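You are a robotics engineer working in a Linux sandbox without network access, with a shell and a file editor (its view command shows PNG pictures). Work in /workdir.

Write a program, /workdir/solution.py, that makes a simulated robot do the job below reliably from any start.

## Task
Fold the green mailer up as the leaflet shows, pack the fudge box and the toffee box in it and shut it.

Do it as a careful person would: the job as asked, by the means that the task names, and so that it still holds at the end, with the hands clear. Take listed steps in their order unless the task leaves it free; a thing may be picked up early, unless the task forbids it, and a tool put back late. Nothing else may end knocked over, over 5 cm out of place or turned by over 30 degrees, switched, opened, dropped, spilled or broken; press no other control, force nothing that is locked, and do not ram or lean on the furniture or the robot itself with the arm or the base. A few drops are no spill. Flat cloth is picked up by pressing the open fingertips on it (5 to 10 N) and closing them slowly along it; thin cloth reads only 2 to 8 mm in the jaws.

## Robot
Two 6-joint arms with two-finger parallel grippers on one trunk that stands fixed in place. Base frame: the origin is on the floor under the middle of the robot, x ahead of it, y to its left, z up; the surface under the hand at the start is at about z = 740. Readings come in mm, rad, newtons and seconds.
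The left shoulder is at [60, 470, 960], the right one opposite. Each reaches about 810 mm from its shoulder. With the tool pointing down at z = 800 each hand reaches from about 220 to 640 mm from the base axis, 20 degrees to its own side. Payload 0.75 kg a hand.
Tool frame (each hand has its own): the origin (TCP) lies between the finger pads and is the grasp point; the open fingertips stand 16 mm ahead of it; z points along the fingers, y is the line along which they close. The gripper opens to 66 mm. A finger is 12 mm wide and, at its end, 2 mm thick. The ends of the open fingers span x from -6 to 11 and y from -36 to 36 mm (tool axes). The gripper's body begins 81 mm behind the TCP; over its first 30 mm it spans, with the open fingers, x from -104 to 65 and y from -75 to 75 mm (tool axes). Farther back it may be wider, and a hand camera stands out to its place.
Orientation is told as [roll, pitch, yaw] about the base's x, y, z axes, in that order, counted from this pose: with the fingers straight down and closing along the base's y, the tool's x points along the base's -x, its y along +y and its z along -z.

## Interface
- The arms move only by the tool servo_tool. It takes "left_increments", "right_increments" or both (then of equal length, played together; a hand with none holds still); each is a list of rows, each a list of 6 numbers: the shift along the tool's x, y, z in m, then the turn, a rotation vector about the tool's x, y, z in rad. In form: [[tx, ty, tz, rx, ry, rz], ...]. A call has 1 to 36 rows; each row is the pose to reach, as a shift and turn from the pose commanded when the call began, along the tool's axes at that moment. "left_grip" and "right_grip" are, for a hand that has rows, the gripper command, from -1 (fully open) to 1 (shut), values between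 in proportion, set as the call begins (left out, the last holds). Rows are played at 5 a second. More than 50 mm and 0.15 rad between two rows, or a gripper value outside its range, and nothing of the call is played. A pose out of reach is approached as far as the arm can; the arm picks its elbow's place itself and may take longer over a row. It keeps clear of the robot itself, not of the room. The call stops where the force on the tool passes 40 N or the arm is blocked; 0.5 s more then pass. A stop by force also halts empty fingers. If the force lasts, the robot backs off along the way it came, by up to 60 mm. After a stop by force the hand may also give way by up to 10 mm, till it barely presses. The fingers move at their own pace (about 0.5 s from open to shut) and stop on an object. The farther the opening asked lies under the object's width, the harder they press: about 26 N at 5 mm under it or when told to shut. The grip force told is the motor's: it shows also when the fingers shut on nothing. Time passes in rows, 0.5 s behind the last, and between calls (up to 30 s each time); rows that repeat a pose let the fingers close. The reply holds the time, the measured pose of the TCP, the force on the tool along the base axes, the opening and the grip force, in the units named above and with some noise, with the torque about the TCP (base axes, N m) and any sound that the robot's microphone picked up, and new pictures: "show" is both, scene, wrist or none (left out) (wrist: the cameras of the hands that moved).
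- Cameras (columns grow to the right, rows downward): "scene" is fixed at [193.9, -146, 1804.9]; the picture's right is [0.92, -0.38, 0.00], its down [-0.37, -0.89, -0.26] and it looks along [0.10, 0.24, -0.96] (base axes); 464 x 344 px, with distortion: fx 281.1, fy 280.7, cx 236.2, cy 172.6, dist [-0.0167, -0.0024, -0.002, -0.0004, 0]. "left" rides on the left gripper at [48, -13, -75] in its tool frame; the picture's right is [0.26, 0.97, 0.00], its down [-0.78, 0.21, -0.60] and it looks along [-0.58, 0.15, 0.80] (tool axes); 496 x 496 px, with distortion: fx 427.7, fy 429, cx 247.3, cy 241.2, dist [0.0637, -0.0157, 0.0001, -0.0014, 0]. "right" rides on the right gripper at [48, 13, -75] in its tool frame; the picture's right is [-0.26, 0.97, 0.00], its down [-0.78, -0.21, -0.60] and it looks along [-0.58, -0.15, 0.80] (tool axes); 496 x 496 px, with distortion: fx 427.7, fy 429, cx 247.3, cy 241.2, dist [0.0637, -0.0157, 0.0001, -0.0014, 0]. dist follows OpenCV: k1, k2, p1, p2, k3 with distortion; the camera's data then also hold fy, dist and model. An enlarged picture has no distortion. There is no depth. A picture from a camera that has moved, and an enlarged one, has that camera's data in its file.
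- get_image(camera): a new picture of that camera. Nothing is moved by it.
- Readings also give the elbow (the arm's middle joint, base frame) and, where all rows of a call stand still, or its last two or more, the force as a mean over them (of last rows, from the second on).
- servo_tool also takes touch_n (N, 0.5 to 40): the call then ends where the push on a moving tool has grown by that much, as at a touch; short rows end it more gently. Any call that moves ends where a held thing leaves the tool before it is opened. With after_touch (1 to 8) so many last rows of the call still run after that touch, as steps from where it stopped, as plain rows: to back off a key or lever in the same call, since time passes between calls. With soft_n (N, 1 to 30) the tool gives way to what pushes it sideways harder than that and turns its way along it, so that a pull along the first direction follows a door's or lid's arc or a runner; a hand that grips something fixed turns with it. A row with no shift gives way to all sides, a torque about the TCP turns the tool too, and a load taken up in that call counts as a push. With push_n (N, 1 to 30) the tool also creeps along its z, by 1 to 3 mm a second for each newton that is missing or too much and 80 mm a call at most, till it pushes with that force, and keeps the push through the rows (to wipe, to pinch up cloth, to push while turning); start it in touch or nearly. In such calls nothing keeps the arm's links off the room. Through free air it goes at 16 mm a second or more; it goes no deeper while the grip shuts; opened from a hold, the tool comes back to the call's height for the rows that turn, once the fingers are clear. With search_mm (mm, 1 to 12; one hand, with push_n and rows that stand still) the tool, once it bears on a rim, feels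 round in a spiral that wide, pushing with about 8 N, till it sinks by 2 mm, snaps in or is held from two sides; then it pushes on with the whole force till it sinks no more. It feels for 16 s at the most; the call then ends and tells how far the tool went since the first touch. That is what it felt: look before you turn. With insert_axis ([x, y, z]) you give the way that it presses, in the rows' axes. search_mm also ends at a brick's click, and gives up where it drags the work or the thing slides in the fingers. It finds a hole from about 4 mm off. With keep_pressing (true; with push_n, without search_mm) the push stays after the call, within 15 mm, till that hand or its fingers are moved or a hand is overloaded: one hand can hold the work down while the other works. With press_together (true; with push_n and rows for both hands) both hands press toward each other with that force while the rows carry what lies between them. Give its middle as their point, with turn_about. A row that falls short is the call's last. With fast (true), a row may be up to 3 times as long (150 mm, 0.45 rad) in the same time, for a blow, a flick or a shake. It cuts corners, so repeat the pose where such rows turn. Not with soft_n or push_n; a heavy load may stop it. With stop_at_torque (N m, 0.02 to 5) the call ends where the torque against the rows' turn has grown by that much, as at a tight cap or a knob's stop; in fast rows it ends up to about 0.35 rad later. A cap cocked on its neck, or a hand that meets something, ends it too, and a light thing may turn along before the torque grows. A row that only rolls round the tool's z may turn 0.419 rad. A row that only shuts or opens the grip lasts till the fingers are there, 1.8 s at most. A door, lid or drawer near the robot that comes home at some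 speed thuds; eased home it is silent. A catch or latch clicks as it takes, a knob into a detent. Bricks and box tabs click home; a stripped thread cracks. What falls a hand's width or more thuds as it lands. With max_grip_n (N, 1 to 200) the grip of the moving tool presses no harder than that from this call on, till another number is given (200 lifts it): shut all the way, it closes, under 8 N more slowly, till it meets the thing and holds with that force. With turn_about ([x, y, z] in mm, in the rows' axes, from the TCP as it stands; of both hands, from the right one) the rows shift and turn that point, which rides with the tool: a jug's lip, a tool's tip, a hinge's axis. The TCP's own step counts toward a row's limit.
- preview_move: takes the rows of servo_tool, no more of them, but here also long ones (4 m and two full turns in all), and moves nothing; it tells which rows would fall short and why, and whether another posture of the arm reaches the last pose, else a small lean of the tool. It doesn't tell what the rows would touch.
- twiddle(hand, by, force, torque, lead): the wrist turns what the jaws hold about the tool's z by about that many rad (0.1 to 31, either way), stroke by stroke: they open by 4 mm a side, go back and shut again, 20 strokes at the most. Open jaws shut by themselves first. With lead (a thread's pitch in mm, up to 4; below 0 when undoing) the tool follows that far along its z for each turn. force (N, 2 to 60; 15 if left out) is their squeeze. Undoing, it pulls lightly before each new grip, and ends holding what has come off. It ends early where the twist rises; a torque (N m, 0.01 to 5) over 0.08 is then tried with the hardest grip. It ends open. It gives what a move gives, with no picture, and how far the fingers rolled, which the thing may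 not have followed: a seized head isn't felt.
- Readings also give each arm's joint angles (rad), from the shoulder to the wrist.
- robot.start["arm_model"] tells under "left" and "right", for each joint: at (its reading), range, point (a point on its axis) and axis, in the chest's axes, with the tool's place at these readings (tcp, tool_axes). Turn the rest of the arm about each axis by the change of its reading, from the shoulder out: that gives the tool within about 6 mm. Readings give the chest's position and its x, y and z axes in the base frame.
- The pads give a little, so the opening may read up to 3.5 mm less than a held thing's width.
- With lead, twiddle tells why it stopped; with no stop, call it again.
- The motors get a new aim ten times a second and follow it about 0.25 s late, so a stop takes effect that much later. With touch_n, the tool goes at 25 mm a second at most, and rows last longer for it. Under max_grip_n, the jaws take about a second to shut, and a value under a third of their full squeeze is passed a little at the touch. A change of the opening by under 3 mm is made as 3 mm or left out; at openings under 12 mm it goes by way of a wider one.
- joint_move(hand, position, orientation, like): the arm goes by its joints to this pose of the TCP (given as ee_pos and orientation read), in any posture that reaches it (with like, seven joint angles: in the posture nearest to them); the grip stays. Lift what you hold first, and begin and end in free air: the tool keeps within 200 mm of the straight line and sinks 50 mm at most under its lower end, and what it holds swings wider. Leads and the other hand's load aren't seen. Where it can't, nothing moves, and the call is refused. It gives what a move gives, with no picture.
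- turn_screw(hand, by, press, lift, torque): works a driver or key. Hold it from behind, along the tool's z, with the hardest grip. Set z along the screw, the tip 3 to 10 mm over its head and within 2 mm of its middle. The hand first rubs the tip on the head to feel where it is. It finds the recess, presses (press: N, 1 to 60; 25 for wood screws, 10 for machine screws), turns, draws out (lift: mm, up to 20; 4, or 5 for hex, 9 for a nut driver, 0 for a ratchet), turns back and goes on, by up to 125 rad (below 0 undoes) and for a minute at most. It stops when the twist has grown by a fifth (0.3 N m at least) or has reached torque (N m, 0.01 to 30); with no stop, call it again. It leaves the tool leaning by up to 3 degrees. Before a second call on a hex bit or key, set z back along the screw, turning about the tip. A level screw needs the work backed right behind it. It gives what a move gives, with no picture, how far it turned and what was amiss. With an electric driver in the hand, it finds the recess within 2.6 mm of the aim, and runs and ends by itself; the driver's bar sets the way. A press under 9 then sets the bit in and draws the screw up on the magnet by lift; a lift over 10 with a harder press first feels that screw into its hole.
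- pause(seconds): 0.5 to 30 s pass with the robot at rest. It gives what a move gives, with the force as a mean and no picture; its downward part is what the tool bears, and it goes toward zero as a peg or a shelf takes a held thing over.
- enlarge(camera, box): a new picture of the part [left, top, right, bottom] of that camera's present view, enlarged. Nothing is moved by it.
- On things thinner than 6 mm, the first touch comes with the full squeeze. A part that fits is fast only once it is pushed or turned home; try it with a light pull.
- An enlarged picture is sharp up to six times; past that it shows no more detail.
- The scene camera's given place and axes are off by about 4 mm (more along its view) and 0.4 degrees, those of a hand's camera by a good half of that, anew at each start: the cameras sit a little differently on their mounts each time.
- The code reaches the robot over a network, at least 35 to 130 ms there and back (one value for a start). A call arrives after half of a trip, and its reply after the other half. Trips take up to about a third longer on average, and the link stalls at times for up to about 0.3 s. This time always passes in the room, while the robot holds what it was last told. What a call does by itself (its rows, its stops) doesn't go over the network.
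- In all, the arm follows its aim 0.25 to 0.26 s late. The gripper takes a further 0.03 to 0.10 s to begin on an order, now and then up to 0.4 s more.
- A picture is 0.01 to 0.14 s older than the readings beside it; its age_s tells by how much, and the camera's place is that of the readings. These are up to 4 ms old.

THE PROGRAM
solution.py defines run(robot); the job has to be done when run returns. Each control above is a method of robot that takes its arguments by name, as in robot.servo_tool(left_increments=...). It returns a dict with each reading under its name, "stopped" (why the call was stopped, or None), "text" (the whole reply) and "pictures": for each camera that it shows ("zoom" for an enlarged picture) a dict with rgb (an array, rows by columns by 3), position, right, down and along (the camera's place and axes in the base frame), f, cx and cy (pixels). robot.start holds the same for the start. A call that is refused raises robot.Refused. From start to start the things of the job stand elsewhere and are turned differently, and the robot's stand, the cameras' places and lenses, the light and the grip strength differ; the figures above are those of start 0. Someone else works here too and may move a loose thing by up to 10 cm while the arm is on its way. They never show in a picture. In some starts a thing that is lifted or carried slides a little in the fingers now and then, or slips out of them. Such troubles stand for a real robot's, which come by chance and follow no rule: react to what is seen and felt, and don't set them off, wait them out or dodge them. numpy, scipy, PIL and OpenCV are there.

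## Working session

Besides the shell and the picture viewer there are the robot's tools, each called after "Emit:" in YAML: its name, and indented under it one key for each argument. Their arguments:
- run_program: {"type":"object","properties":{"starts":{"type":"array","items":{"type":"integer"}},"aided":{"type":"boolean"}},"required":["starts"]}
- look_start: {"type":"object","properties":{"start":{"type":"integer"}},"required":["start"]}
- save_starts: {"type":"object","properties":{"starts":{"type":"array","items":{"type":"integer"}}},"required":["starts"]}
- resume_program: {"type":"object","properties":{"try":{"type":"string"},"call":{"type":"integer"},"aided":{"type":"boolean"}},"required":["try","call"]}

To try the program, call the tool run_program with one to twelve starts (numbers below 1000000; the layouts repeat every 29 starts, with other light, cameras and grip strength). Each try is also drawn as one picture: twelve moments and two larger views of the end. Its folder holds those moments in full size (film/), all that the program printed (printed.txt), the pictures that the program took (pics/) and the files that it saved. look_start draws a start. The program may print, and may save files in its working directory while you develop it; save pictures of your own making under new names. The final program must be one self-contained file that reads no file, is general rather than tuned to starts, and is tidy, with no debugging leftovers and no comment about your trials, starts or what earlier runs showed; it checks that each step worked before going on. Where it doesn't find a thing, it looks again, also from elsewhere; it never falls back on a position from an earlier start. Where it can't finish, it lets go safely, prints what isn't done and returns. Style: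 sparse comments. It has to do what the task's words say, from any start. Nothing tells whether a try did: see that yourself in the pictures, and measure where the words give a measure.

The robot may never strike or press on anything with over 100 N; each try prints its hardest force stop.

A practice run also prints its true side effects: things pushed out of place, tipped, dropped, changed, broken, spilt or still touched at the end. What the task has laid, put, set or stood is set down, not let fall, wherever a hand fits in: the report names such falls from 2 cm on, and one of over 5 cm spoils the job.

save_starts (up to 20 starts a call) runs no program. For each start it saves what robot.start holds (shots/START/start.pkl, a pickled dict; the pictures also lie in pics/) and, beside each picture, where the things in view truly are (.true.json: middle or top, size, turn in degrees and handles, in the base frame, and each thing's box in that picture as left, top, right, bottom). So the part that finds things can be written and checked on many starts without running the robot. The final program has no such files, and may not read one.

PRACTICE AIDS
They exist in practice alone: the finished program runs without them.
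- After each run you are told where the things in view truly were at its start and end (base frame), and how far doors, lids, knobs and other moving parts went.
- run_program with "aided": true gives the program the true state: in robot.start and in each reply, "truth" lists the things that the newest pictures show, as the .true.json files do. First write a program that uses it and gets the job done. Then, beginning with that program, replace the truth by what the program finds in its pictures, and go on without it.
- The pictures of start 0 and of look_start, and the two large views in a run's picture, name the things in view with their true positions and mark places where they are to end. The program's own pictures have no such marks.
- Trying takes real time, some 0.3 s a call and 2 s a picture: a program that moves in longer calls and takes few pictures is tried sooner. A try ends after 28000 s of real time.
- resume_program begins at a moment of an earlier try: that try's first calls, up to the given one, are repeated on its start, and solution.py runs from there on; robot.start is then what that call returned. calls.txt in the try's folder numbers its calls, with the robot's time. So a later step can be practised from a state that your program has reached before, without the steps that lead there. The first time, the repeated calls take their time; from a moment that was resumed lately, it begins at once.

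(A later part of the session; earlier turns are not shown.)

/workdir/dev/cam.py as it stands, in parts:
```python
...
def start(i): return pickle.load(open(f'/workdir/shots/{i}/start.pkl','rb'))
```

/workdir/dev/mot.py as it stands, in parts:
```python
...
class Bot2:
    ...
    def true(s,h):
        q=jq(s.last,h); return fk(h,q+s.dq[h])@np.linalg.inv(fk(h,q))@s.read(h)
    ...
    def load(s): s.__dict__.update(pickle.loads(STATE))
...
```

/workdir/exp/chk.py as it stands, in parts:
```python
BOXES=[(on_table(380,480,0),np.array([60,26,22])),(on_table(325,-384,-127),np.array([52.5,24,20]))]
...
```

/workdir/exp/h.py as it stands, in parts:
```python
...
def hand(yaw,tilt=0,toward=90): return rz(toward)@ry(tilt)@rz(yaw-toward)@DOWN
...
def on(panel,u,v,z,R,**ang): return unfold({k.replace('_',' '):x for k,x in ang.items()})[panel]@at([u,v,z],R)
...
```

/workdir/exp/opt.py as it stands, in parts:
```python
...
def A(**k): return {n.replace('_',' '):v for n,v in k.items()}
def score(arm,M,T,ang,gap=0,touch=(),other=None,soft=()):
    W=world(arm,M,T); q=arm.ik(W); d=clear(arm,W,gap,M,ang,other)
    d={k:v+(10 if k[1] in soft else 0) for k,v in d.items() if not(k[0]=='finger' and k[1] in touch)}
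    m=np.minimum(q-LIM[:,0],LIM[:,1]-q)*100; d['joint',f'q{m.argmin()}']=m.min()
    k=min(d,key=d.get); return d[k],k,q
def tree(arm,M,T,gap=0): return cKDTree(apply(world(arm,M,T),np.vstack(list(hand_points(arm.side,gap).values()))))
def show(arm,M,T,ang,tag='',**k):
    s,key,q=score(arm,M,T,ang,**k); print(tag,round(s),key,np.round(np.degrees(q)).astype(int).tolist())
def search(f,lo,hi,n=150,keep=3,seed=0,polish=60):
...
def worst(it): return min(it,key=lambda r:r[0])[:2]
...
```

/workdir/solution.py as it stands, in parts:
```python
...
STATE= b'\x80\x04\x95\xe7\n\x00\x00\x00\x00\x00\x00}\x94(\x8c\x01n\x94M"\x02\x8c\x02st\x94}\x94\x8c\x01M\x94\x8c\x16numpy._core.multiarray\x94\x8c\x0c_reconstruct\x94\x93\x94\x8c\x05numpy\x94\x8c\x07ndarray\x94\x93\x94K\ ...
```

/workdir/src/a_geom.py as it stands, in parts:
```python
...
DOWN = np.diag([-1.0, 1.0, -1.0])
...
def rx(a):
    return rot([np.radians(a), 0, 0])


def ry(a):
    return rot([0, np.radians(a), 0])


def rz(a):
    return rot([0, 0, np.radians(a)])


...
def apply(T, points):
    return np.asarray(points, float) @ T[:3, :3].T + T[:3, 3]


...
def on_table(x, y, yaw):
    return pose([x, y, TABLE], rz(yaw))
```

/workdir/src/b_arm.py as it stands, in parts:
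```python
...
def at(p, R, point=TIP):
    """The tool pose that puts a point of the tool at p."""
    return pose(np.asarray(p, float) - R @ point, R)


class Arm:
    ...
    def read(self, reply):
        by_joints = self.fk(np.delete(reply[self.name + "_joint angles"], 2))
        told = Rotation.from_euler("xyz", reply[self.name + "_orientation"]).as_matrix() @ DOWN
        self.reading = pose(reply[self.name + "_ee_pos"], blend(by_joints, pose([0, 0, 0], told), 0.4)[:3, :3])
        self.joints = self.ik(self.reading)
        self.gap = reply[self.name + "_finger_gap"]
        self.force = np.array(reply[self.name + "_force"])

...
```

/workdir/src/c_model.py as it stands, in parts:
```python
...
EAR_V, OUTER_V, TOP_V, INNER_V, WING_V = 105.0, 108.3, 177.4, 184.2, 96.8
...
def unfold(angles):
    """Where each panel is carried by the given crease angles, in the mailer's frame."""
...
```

```bash
cd /workdir; cat exp/chk.py exp/opt.py mk.sh dry.sh dry2.sh lg.sh lg2.sh dev/mont.py; cat shots/16/pics/000_scene.true.json | head -c 2500; ls shots/16/pics
```

```text
BOXES=[(on_table(380,480,0),np.array([60,26,22])),(on_table(325,-384,-127),np.array([52.5,24,20]))]
def _box(x,y,z,d=9):
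    g=[np.linspace(a,b,max(2,int(abs(b-a)/d)+2)) for a,b in (x,y,z)]
    P=np.stack(np.meshgrid(*g,indexing='ij'),-1); m=np.zeros(P.shape[:3],bool)
    m[[0,-1]]=m[:,[0,-1]]=m[:,:,[0,-1]]=True
    return P[m]
_BODY={'rail':_box((-22,22),(-76,76),(-110,-78)),'big':_box((-115,-60),(-26,26),(-145,-90)),'body':_box((-60,36),(-35,35),(-200,-110),14)}
def hand_points(side,gap):
    F=[]
    for z in np.r_[16:-20:-2.5,-20:-79:-5]:
        t=min(1,(16-z)/68)
        for s in (1,-1):
            for x in np.linspace(-4-24*t,7+21*t,3+int(5*t)):
                for y in (0,.5,1): F.append([x,s*(gap/2+y*(2+25*t)),z])
    return dict(_BODY,finger=np.array(F),cam=_box((36,60),(-13*side-18,-13*side+18),(-87,-63),6))
def _sdf(o):
    m=np.zeros((900,900),np.uint8); cv2.fillPoly(m,[np.round((np.array(o)+[400,450])[:,::-1]*16).astype(np.int32)],1,shift=4)
    return cv2.distanceTransform(1-m,cv2.DIST_L2,5)
_SD={n:_sdf(p[3]) for n,p in PANELS.items()}
def clear(arm,T,gap,M,ang,other=None):
    out={}; Fr=unfold(ang)
    for part,P in hand_points(arm.side,gap).items():
        W=apply(T,P); out[part,'table']=W[:,2].min()-TABLE
        out[part,'plate']=np.hypot(np.maximum(W[:,0]-182,0),np.maximum(W[:,2]-832,0)).min()
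        for k,(B,h) in enumerate(BOXES): out[part,'box%d'%k]=norm(np.maximum(np.abs(apply(inv(B),W))-h,0),axis=1).min()
        for n in PANELS:
            Q=apply(inv(M@Fr[n]),W); i=np.clip(np.round(Q[:,:2]+[400,450]).astype(int),0,899)
            out[part,n]=np.hypot(_SD[n][i[:,0],i[:,1]],np.maximum(np.abs(Q[:,2]-CARD/2)-CARD/2,0)).min()
        if other is not None: out[part,'hand']=other.query(W)[0].min()
    return out
class Dry:
    class Refused(Exception): pass
    def __init__(s,start):
        s.start=dict(start); s.arms=[Arm(h,start) for h in ('left','right')]; s.t=0; s.M=on_table(290,0,0); s.ang={}; s.gap=[66,66]; s.n=0; s.near=12; s.follow=None
        s.cur=[a.reading for a in s.arms]; s.poses=[]
    def reply(s):
        r=dict(stopped=None,text='',t=round(s.t,1),pictures={},truth=[])
        for a,T,g in zip(s.arms,s.cur,s.gap):
            r[a.name+'_ee_pos']=T[:3,3]; r[a.name+'_orientation']=Rotation.from_matrix(T[:3,:3]@DOWN.T).as_euler('xyz')
            r[a.name+'_joint angles']=np.insert(a.ik(T),2,0); r[a.name+'_finger_gap']=g; r[a.name+'_force']=[0,0,0]; r[a.name+'_gripper_force']=0
        return r
    def get_image(s,**k): s.n+=1; return s.reply()
    pause=enlarge=get_image
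    def servo_tool(s,**k):
        from scipy.spatial import cKDTree
        s.n+=1; base=list(s.cur); N=len(k.get('left_increments') or k['right_increments']); s.t+=N/5+.5; worst={}; notes=set()
        for j in range(N):
            old=list(s.cur)
            for i,a in enumerate(s.arms):
                if a.name+'_increments' in k:
                    r=np.array(k[a.name+'_increments'][j]); s.cur[i]=base[i]@pose(r[:3]*1000,rot(r[3:])); s.gap[i]=33*(1-k[a.name+'_grip'])
            ang=dict(s.ang)
            if s.follow: ang.update(s.follow(s.cur))
            s.poses.append((list(s.cur),list(s.gap),s.M,ang))
            for i,a in enumerate(s.arms):
                if a.name+'_increments' not in k and not s.follow: continue
                q=a.ik(s.cur[i]); o=s.arms[1-i]
                if norm(a.fk(q)[:3,3]-s.cur[i][:3,3])>.5 or q[2]<.3: notes.add(f'{a.name[0]} REACH')
                for jj,(lo,hi) in enumerate([(-3,3),(-1.8,1.2),(0,3.05),(-3,3),(.15,2.17),(-3,3)]):
                    if not lo<q[jj]<hi: notes.add(f'{a.name[0]} LIMIT q{jj}')
                if np.abs(q-a.ik(old[i])).max()>.45: notes.add(f'{a.name[0]} JUMP')
                e,w,_=o.links(o.ik(s.cur[1-i]))
                tree=cKDTree(apply(s.cur[1-i],np.vstack(list(hand_points(o.side,s.gap[1-i]).values()))))
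                for key,d in clear(a,s.cur[i],s.gap[i],s.M,ang,tree).items():
                    key=(a.name[0],)+key; worst[key]=min(worst.get(key,99),d)
        x=[f'{h}.{p}~{n.replace("left ","L").replace("right ","R")}:{d:.0f}' for (h,p,n),d in worst.items() if d<(s.near if p!='finger' or n in('hand','plate') else 3)]
        if x or notes: print(s.n,*sorted(notes),*x)
        return s.reply()
def dry(fn,start=11):
    Arm.lead=lambda self,q:np.zeros(6)
    global DRY
    DRY=Dry(pickle.load(open(f'/workdir/shots/{start}/start.pkl','rb'))); fn(DRY); print('time',DRY.t,'calls',DRY.n)
def draw(idx,views=((-60,25),(0,0),(90,0),(0,90)),sc=.62):
    rows=[]
    for k in idx:
        cur,gap,M,ang=DRY.poses[k]; Fr=unfold(ang); ims=[]
        for az,el in views:
            im=np.full((300,380,3),255,np.uint8); V=ry(-el)@rz(-az)
            def px(P): Q=(P-M[:3,3]-[0,0,90])@V.T; return np.c_[190-Q[:,1]*sc,170-Q[:,2]*sc].astype(np.int32)
            cv2.polylines(im,[px(np.array([[182,-500,740],[182,-500,832],[182,500,832],[182,500,740.]]))],True,(0,0,0))
            for i,a in enumerate(DRY.arms):
                for part,P in hand_points(a.side,gap[i]).items():
                    for x,y in px(apply(cur[i],P)): cv2.circle(im,(int(x),int(y)),0,[(200,90,0),(0,60,220)][i])
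            for n,p in PANELS.items(): cv2.polylines(im,[px(apply(M@Fr[n],np.c_[p[3],np.ones(len(p[3]))]))],True,(0,120,0))
            cv2.putText(im,f'{k}',(2,12),0,.4,(0,0,0)); ims.append(im)
        rows.append(np.hstack(ims))
    cv2.imwrite('/workdir/pics/z.png',np.vstack(rows))
import glob,pickle
for f in sorted(glob.glob('/workdir/src/[abc]_*.py'))+['/workdir/exp/dbg.py','/workdir/exp/h.py','/workdir/exp/chk.py']: exec(open(f).read())
from scipy.spatial import cKDTree
import functools
hand_points=functools.lru_cache(None)(hand_points)
_st=pickle.load(open('/workdir/shots/11/start.pkl','rb')); L,R=Arm('left',_st),Arm('right',_st)
LIM=np.array([(-3,3),(-1.85,1.25),(0.3,3.05),(-3.1,3.1),(.3,2.2),(-3.1,3.1)])
def world(arm,M,T): return M@(T if arm.side>0 else MIRROR@T@MIRROR)
def A(**k): return {n.replace('_',' '):v for n,v in k.items()}
def score(arm,M,T,ang,gap=0,touch=(),other=None,soft=()):
    W=world(arm,M,T); q=arm.ik(W); d=clear(arm,W,gap,M,ang,other)
    d={k:v+(10 if k[1] in soft else 0) for k,v in d.items() if not(k[0]=='finger' and k[1] in touch)}
    m=np.minimum(q-LIM[:,0],LIM[:,1]-q)*100; d['joint',f'q{m.argmin()}']=m.min()
    k=min(d,key=d.get); return d[k],k,q
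def tree(arm,M,T,gap=0): return cKDTree(apply(world(arm,M,T),np.vstack(list(hand_points(arm.side,gap).values()))))
def show(arm,M,T,ang,tag='',**k):
    s,key,q=score(arm,M,T,ang,**k); print(tag,round(s),key,np.round(np.degrees(q)).astype(int).tolist())
def search(f,lo,hi,n=150,keep=3,seed=0,polish=60):
    rng=np.random.default_rng(seed); lo,hi=np.array(lo,float),np.array(hi,float)
    X=rng.uniform(lo,hi,(n,len(lo))); S=np.array([f(x)[0] for x in X]); out=[]
    for i in np.argsort(-S)[:keep]:
        x,s=X[i],S[i]
        for j in range(polish):
            y=np.clip(x+rng.normal(size=len(x))*(hi-lo)*.08*(1-j/polish*.8),lo,hi); t=f(y)[0]
            if t>s: x,s=y,t
        print(np.round(x).astype(int).tolist(),round(s,1),f(x)[1]); out.append(x)
    return out
def worst(it): return min(it,key=lambda r:r[0])[:2]
def pen(T,ang,name,gap=0,sign=1):
    Q=apply(inv(unfold(ang)[name])@T,hand_points(1,gap)['finger']); i=np.clip(np.round(Q[:,:2]+[400,450]).astype(int),0,899)
    m=(_SD[name][i[:,0],i[:,1]]==0); return (Q[m,2] if sign>0 else CARD-Q[m,2]).max() if m.any() else -9
#!/bin/bash
# mk.sh "exp1 exp2" [run call]
cd /workdir; cat src/*.py exp/dbg.py > solution.py
for e in $1; do cat exp/$e.py >> solution.py; done
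if [ -n "$2" ]; then python3 - $2 $3 >> solution.py <<'P'
import sys,pickle,glob
f=open(glob.glob(f'runs/{sys.argv[1]}*/states.pkl')[0],'rb'); n=int(sys.argv[2]); best=None
try:
    while 1:
        s=pickle.load(f)
        if s['n']==n: best=s
except EOFError: pass
assert best
print('STATE=',repr(pickle.dumps(best)))
P
fi
python3 -c "exec(open('solution.py').read())"
#!/bin/bash
# dry.sh "python code after dry(run)"
cd /tmp; python3 -c "
exec(open('/workdir/solution.py').read()); exec(open('/workdir/exp/chk.py').read())
dry(run); $1"
#!/bin/bash
/workdir/dry.sh "$2" | sed -E "s/ [lr].finger~(table|base|$1):-?[0-9]+//g" | grep ' '
#!/bin/bash
cat $(ls -d /workdir/runs/* | tail -1)/log.txt | cut -c1-${1:-200}
#!/bin/bash
cat $(ls -d /workdir/runs/* | tail -1)/log.txt | sed -E 's/(right|left) |wall//g; s/ +/ /g; s/\.0\b//g' | awk '/^#[0-9]+ \[|^#[0-9]+ None/{sub(/^#[0-9]+/,""); printf " |%s", $0; next} {printf "\n%s", $0}' | cut -c1-${1:-230}
import sys,glob,cv2,numpy as np
# mont.py run pattern cols scale [crop x0,y0,x1,y1] [sel a:b:c]
run,pat,cols,sc=sys.argv[1],sys.argv[2],int(sys.argv[3]),float(sys.argv[4])
d=sorted(glob.glob(f'/workdir/runs/{run}*'))[-1]
fs=sorted(f for p in pat.split(',') for f in glob.glob(f'{d}/pics/*{p}.png'))
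if len(sys.argv)>6:
    a=sys.argv[6]
    fs=fs[slice(*[int(x) if x else None for x in a.split(':')])] if ':' in a else [fs[int(x)] for x in a.split(',')]
ims=[]
for f in fs:
    im=cv2.imread(f)
    if len(sys.argv)>5 and sys.argv[5]!='-':
        x0,y0,x1,y1=map(int,sys.argv[5].split(',')); im=im[y0:y1,x0:x1]
    im=np.clip(255*(im/255)**.75,0,255).astype(np.uint8)
    im=cv2.resize(im,None,fx=sc,fy=sc,interpolation=cv2.INTER_CUBIC if sc>1 else cv2.INTER_AREA)
    if ims and im.shape!=ims[0].shape: im=cv2.resize(im,ims[0].shape[1::-1],interpolation=cv2.INTER_AREA)
    cv2.putText(im,f.split('/')[-1][:-4],(3,14),0,.5,(0,255,255),1); ims.append(im)
while len(ims)%cols: ims.append(ims[0]*0)
cv2.imwrite('/workdir/pics/z.png',np.vstack([np.hstack(ims[i:i+cols]) for i in range(0,len(ims),cols)]))
{"time_s": 0.0, "things": [{"name": "green mailer", "centre": [292.0, -4.0, 741.0], "size": [216.0, 133.0, 3.0], "yaw": -86.0, "tilt": 0, "foot_top_z": [740.0, 743.0], "box": [176, 152, 240, 227]}, {"name": "fudge box", "centre": [381.0, 320.0, 751.0], "size": [120.0, 52.0, 22.0], "yaw": -11.0, "tilt": 0, "foot_top_z": [740.0, 762.0], "box": [161, 95, 200, 112]}, {"name": "green mailer inside", "top": [296.0, -3.0, 743.0], "size": [172.0, 106.0], "yaw": -86.0}, {"name": "toffee box", "centre": [325.0, -384.0, 750.0], "size": [105.0, 48.0, 20.0], "yaw": -127.0, "tilt": 0, "foot_top_z": [740.0, 760.0], "box": [285, 264, 302, 300]}, {"name": "green mailer left outer wall", "centre": [283.0, 139.0, 741.0], "moves": "turns", "axis": [1.0, 0.06, 0.0], "pivot": [285.0, 104.0, 741.0], "now": 0.0, "shut_open": [90.0, 0.0], "box": [164, 136, 209, 176]}, {"name": "green mailer left back ear", "centre": [383.0, 137.0, 741.0], "handles": [[377.0, 161.0, 741.0]], "moves": "turns", "axis": [1.0, 0.06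, 0.0], "pivot": [387.0, 107.0, 741.0], "now": 0.0, "shut_open": [90.0, 0.0], "box": [200, 129, 225, 152]}, {"name": "green mailer left wall top", "centre": [280.0, 177.0, 741.0], "moves": "turns", "axis": [1.0, 0.06, 0.0], "pivot": [281.0, 173.0, 741.0], "now": 0.0, "shut_open": [90.0, 0.0], "box": [163, 135, 195, 159]}, {"name": "green mailer left inner wall", "centre": [278.0, 214.0, 741.0], "handles": [[277.0, 240.0, 741.0]], "moves": "turns", "axis": [1.0, 0.06, 0.0], "pivot": [280.0, 180.0, 741.0], "now": 0.0, "shut_open": [90.0, 0.0], "box": [152, 122, 194, 158]}, {"name": "green mailer left front ear", "centre": [184.0, 125.0, 741.0], "handles": [[186.0, 150.0, 741.0]], "moves": "turns", "axis": [1.0, 0.06, 0.0], "pivot": [184.0, 95.0, 741.0], "now": -0.0, "shut_open": [90.0, 0.0], "box": [157, 163, 176, 183]}, {"name": "green mailer back wall", "centre": [392.0, 3.0, 741.0], "moves": "turns", "axis": [0.06, -1.0, 0.0], "pivot": [358.0, 0.0, 741.0], "now": -0.0, "shut_open": [90.0, 0.0], "box": [210, 140, 249, 180]}, {"name": "green mailer left lid wing", "centre": [485.0, 131.0, 741.0], "handles": [[497.0, 158.0, 741.0]], "moves": "turns", "axis": [1.0, 0.06, 0.0], "pivot": [484.0, 105.0, 741.0], "now": 0.0, "shut_open": [90.0, 0.0], "box": [226, 112, 256, 141]}, {"name": "green mailer right wall top", "centre": [303.0, -184.0, 741.0], "moves": "turns", "axis": [-1.0, -0.06, 0.0], "pivot": [302.0, -181.0, 741.0], "now": 0.0, "shut_open": [90.0, 0.0], "box": [232, 237000_left.json
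000_left.png
000_left.true.json
000_right.json
000_right.png
000_right.true.json
000_scene.json
000_scene.png
000_scene.true.json
```

```bash
cd /workdir
python3 - <<'E'
import json,numpy as np
for s in range(29):
    T={}
    for c in('scene','left','right'):
        T.update({t['name']:t for t in json.load(open(f'shots/{s}/pics/000_{c}.true.json'))['things']})
    f=lambda n:(np.round(T[n]['centre'][:2]).astype(int).tolist(),int(T[n].get('yaw',0))) if n in T else None
    m=T['green mailer']; cam=json.load(open(f'shots/{s}/pics/000_scene.json'))
    print(s,f('green mailer')[0],int(m['yaw']+90),'F',f('fudge box'),'T',f('toffee box'),[ (n[:9],f(n)) for n in T if 'mailer' not in n and 'box' not in n and 'centre' in T[n]][:1],np.round(cam['position']).astype(int).tolist())
E
grep -h "arc\|held\|free" runs/030*/log.txt | grep -v tip | cut -c1-170 | tail -7; grep -h "b=\|held\|released" runs/026*/log.txt | cut -c1-170
```

```text
0 [302, 195] 6 F ([382, 495], 18) T ([359, -255], -170) [] [194, -146, 1805]
1 [368, 219] 24 F ([397, 548], 36) T ([373, -232], 169) [] [220, 53, 1895]
2 [235, 51] 7 F ([277, 442], 49) T ([271, -287], 92) [] [293, 874, 1465]
3 [274, -132] -10 F ([345, 338], 135) T ([345, -375], -67) [] [111, -90, 2170]
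4 [366, 144] 21 F ([427, 391], 7) T ([373, -355], 71) [] [238, -139, 1866]
5 [284, 39] 21 F ([330, 423], 38) T ([368, -279], -144) [] [147, 52, 1789]
6 [283, -124] -15 F ([380, 322], 128) T ([341, -426], -58) [] [210, 28, 1817]
7 [291, -87] 33 F ([352, 307], 127) T ([355, -395], -116) [] [261, -34, 1830]
8 [367, 125] 28 F ([431, 474], 80) T ([434, -263], -15) [] [-49, 81, 2102]
9 [329, -77] -40 F ([374, 345], -173) T ([322, -391], 53) [] [170, -289, 1810]
10 [295, -59] 19 F ([364, 382], -110) T ([330, -391], 97) [] [199, -127, 1847]
11 [289, 27] -4 F ([297, 384], -43) T ([280, -298], 24) [] [15, -2, 1797]
12 [296, 4] -32 F ([343, 384], -116) T None [] [228, 7, 1854]
13 [260, -1] 20 F ([315, 338], -90) T ([278, -367], 24) [] [79, -183, 1777]
14 [263, 106] 8 F ([287, 459], -128) T ([298, -252], -148) [] [207, 96, 1822]
15 [296, -104] 22 F ([388, 326], -117) T ([436, -494], 154) [] [281, -307, 1833]
16 [292, -4] 4 F ([381, 320], -11) T ([325, -384], -127) [] [117, -360, 2171]
17 [349, 142] 21 F ([402, 411], -14) T ([364, -302], -85) [] [131, 1, 1817]
18 [344, -173] -29 F ([378, 340], -25) T ([402, -476], 59) [] [108, -430, 2134]
19 [261, 28] 8 F ([276, 341], -163) T ([293, -373], 44) [] [199, -105, 1840]
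20 [276, 39] -20 F ([372, 539], -169) T ([312, -302], 76) [] [71, 18, 2223]
21 [236, -61] -5 F ([332, 302], 173) T ([275, -440], -97) [] [210, -361, 1809]
22 [323, 133] 7 F ([339, 503], -45) T ([330, -224], 22) [] [248, 59, 1859]
23 [313, 154] 20 F ([380, 452], -170) T ([361, -265], -134) [] [44, 192, 1756]
24 [304, 16] 20 F ([385, 412], 73) T ([358, -284], -4) [] [255, -110, 1805]
25 [313, 23] -31 F ([347, 360], 169) T ([329, -400], 146) [] [86, -329, 2189]
26 [271, 145] -30 F ([277, 461], 111) T ([322, -331], 82) [] [63, 123, 1825]
27 [262, 92] 23 F ([303, 490], -123) T ([280, -274], 80) [] [-20, 172, 1802]
28 [258, -21] 5 F ([278, 328], -32) T ([271, -376], 130) [] [140, -212, 1827]
#83 free ([401.0, 7.0, 741.0], -1.0, 0) F 42 B 81 lid 2 tk - |L fe 0 be - w 0,0,- wg - |R fe 0 be -1 w 0,0,0 wg 0
#91 arc ([401.0, 7.0, 742.0], -1.0, 0) F 72 B 81 lid 2 tk - |L fe 0 be -1 w 0,-,- wg - |R fe 0 be -1 w 0,0,0 wg 0
#94 arc ([402.0, 7.0, 741.0], -2.0, 0) F 102 B 81 lid 2 tk - |L fe 0 be -1 w 0,-,- wg - |R fe 0 be -1 w 0,0,0 wg 0
#97 arc ([402.0, 7.0, 741.0], -2.0, 0) F 134 B 81 lid 2 tk - |L fe 0 be -1 w 0,-,- wg 10 |R fe 0 be -1 w 0,0,- wg 0
#100 arc ([404.0, 7.0, 741.0], -3.0, 0) F 148 B 80 lid 2 tk - |L fe -29 be -1 w 0,-,- wg - |R fe -29 be -1 w 0,0,0 wg 0
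#103 held ([404.0, 7.0, 741.0], -3.0, 0) F 156 B 80 lid 2 tk - |L fe -63 be -1 w 0,-,- wg - |R fe -63 be -1 w 0,0,0 wg 0
#106 free ([404.0, 7.0, 741.0], -3.0, 0) F 93 B 80 lid 2 tk - |L fe -35 be - w 0,-,- wg 10 |R fe -35 be -1 w 0,0,0 wg 0
#46 b=95 ([402.0, 3.0, 742.0], 3.0, 1) F 1 B 89 lid 6 tk 0 |L fe - be 0 w 0,-,- wg -1 |R fe 0 be 0 w 0,0,0 wg -
#48 b=122 ([401.0, 4.0, 742.0], 4.0, 0) F 1 B 116 lid 6 tk - |L fe - be 0 w 0,0,0 wg -1 |R fe 0 be 0 w 0,0,- wg 0
#53 b=137 ([394.0, 7.0, 741.0], 4.0, 0) F - B - lid 6 tk 0 |L fe 0 be 0 w 0,0,0 wg 0 |R fe 0 be - w 0,0,0 wg 0
#55 b=152 ([394.0, 5.0, 741.0], 4.0, 0) F - B - lid 16 tk 0 |L fe 0 be -3 w 0,0,0 wg 2 |R fe 0 be - w 0,0,0 wg 0
#57 held ([393.0, 5.0, 741.0], 4.0, 0) F - B - lid 11 tk 0 |L fe 0 be -14 w 0,0,0 wg 2 |R fe 0 be - w 0,0,0 wg 0
#59 b=85 ([392.0, 6.0, 742.0], 2.0, 0) F - B 83 lid 2 tk 0 |L fe - be -1 w 0,0,0 wg 1 |R fe 0 be - w 0,0,0 wg -
#62 released ([392.0, 7.0, 741.0], 2.0, 0) F - B - lid 2 tk 0 |L fe - be -1 w 0,0,0 wg 10 |R fe 0 be -1 w 0,0,0 wg -
```

View /workdir/start0/pics/000_scene.png

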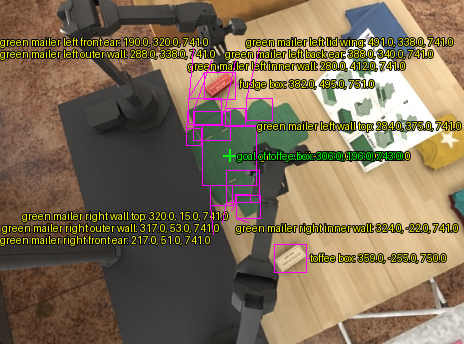

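```bash
cd /workdir; cat > /tmp/o.py <<'E'
import pickle,cv2,numpy as np
ims=[]
for s in range(28):
    p=pickle.load(open(f'shots/{s}/start.pkl','rb'))['pictures']['scene']
    X,Y=np.meshgrid(np.arange(850,100,-6.),np.arange(850,-850,-6.),indexing='ij')
    P=np.stack([X,Y,X*0+740],-1)-p['position']
    z=P@p['along']; u=p['cx']+p['f']*(P@p['right'])/z; v=p['cy']+p['f']*(P@p['down'])/z
    im=cv2.remap(p['rgb'],u.astype('f4'),v.astype('f4'),1)[...,::-1].copy()
    for y in (500,-500): cv2.circle(im,(int((850-y)/6),int((850-370)/6)),10,(255,0,0),1)
    cv2.putText(im,str(s),(2,12),0,.5,(0,255,255),1); ims.append(im)
cv2.imwrite('pics/z.png',np.vstack([np.hstack(ims[i:i+4]) for i in range(0,28,4)]))
E
python3 /tmp/o.py
```

```text
(no output)
```

View /workdir/pics/z.png

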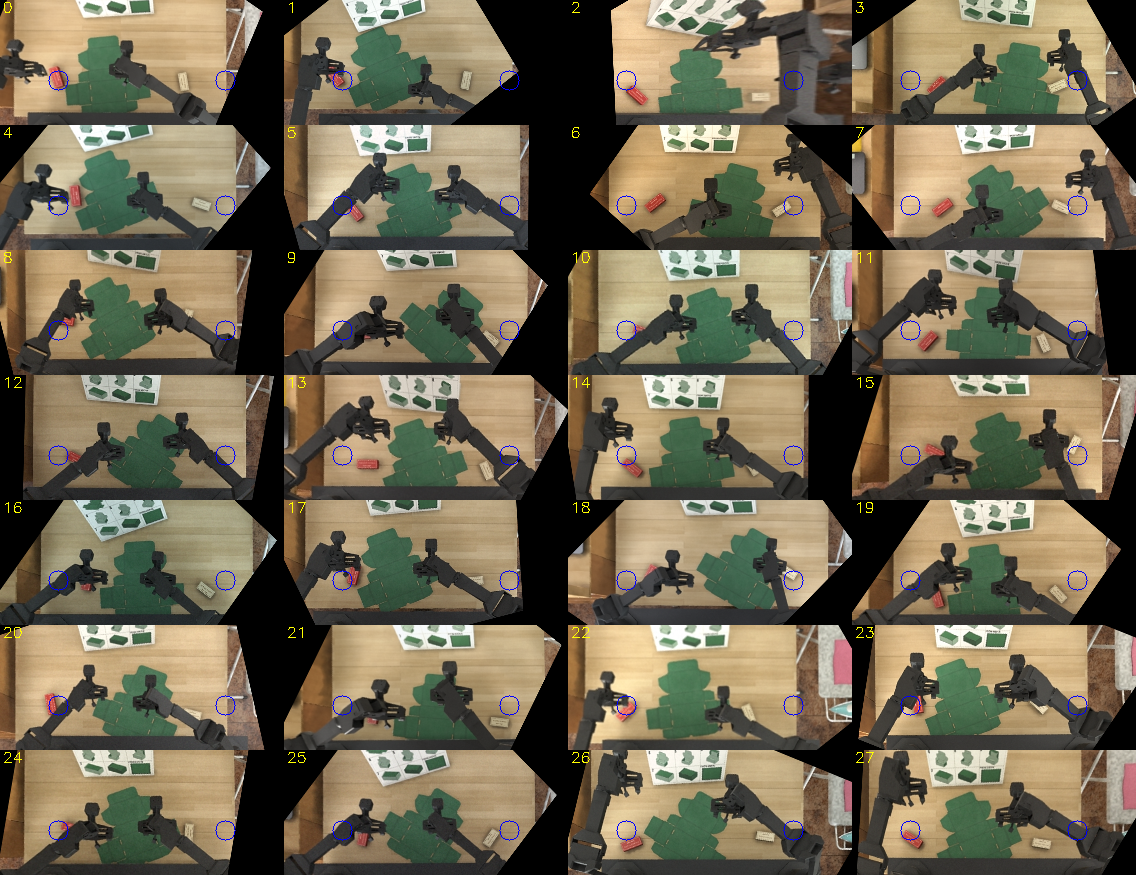

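```bash
cd /workdir; cat > /tmp/s1.py <<'E'
exec(open('/workdir/exp/opt.py').read())
BOXES[:]=[]
M=on_table(400,0,0)
def W(bb,l=0,r=30): return on('left wing',215,WING_V+r,1.3,rz(-18)@rx(-90)@rz(180)@DOWN,back=bb,lid=l)
for bb,l in ((146,0),(146,-30),(146,-55),(120,-22),(85,-22)): show(L,M,W(bb,l),A(back=bb,lid=l),f'W{bb},{l}',touch=('left wing','lid'),gap=2)
S=[(146,0),(146,-30),(142,-58)]
T=[tree(L,M,W(*s),2) for s in S]
def P(x,bb): return at(apply(unfold({'back':bb})['back'],[66.5+x[4],x[3],-3]),hand(*x[:3]))
def f(x): return worst(score(R,M,P(x,s[0]),A(back=s[0],lid=s[1]),touch=('back',),other=t) for s,t in zip(S,T))
search(f,[-235,0,-30,30,50],[115,35,120,85,52],n=120,keep=3,polish=50)
print('back ear')
def G(th,lean,h=43,r=45,wa=86,lid=-22): return on('left back ear',66.5+h,EAR_V+r,1.3,RG@ry(lean),back=wa,left_back_ear=th)
RG=np.array([[0,0,-1],[1,0,0],[0,-1,0.]])
for flip in (0,180):
  for lean in (15,22,30):
    RG=np.array([[0,0,-1],[1,0,0],[0,-1,0.]])@rz(flip); l=lean*(1 if flip else -1)
    for sgn in (1,-1):
      r=[score(L,M,G(th,sgn*l),A(back=86,lid=-22,front=86,left_back_ear=th),gap=33 if th<5 else 2,touch=('left back ear',)) for th in (-10,0,40,90,120,148)]
      print(flip,sgn*l,[(round(a),*k) for a,k,q in r],np.round(np.degrees([r[0][2][5],r[-1][2][5]])))
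E
python3 /tmp/s1.py
```

```text
W146,0 19 ('big', 'table') [31, 38, 135, 135, 75, -53]
W146,-30 30 ('big', 'table') [26, 31, 127, 116, 63, -7]
W146,-55 40 ('big', 'left inner') [22, 33, 115, 99, 63, 32]
W120,-22 49 ('cam', 'left wing') [21, 30, 114, 99, 62, 29]
W85,-22 43 ('joint', 'q1') [16, 47, 81, 82, 74, 83]
[84, 21, 79, 60, 52] 0.0 ('rail', 'lid')
[51, 0, 99, 32, 51] 0.0 ('rail', 'lid')
[-184, 32, 51, 48, 51] 0.6 ('body', 'lid')
back ear
0 -15 [(0, 'rail', 'left wing'), (0, 'rail', 'left wing'), (0, 'big', 'lid'), (1, 'big', 'lid'), (0, 'big', 'left wing'), (0, 'rail', 'lid')] [-77. 110.]
0 15 [(0, 'rail', 'lid'), (0, 'rail', 'left wing'), (0, 'rail', 'left wing'), (0, 'body', 'lid'), (0, 'rail', 'lid'), (0, 'rail', 'lid')] [-57.  92.]
0 -22 [(0, 'finger', 'left wing'), (0, 'finger', 'left wing'), (10, 'big', 'left wing'), (20, 'big', 'lid'), (11, 'big', 'lid'), (0, 'rail', 'lid')] [-85. 111.]
0 22 [(0, 'rail', 'lid'), (0, 'rail', 'lid'), (0, 'rail', 'left wing'), (1, 'body', 'lid'), (0, 'rail', 'lid'), (0, 'rail', 'lid')] [-55.  87.]
0 -30 [(4, 'big', 'left wing'), (6, 'finger', 'left wing'), (5, 'joint', 'q4'), (24, 'cam', 'front'), (31, 'big', 'lid'), (0, 'rail', 'lid')] [-94. 112.]
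0 30 [(0, 'rail', 'lid'), (0, 'joint', 'q1'), (-11, 'joint', 'q1'), (-12, 'joint', 'q1'), (0, 'rail', 'lid'), (0, 'rail', 'lid')] [-55.  81.]
180 15 [(0, 'rail', 'left wing'), (0, 'finger', 'left wing'), (6, 'cam', 'left wing'), (31, 'cam', 'left wing'), (26, 'finger', 'back'), (0, 'rail', 'lid')] [102. -70.]
180 -15 [(0, 'rail', 'lid'), (0, 'rail', 'left wing'), (0, 'rail', 'left wing'), (0, 'cam', 'left wing'), (0, 'rail', 'lid'), (0, 'rail', 'lid')] [123. -88.]
180 22 [(0, 'finger', 'left wing'), (0, 'cam', 'left wing'), (15, 'cam', 'left wing'), (39, 'finger', 'back'), (29, 'finger', 'back'), (0, 'rail', 'lid')] [ 95. -68.]
180 -22 [(0, 'rail', 'lid'), (0, 'rail', 'lid'), (0, 'rail', 'left wing'), (1, 'cam', 'left wing'), (0, 'rail', 'lid'), (0, 'rail', 'lid')] [125. -93.]
180 30 [(0, 'cam', 'left wing'), (0, 'cam', 'left wing'), (4, 'joint', 'q4'), (39, 'finger', 'back'), (24, 'big', 'front'), (0, 'rail', 'lid')] [ 85. -68.]
180 -30 [(0, 'rail', 'lid'), (0, 'rail', 'lid'), (-11, 'joint', 'q1'), (-11, 'joint', 'q1'), (0, 'rail', 'lid'), (0, 'rail', 'lid')] [125. -99.]
```

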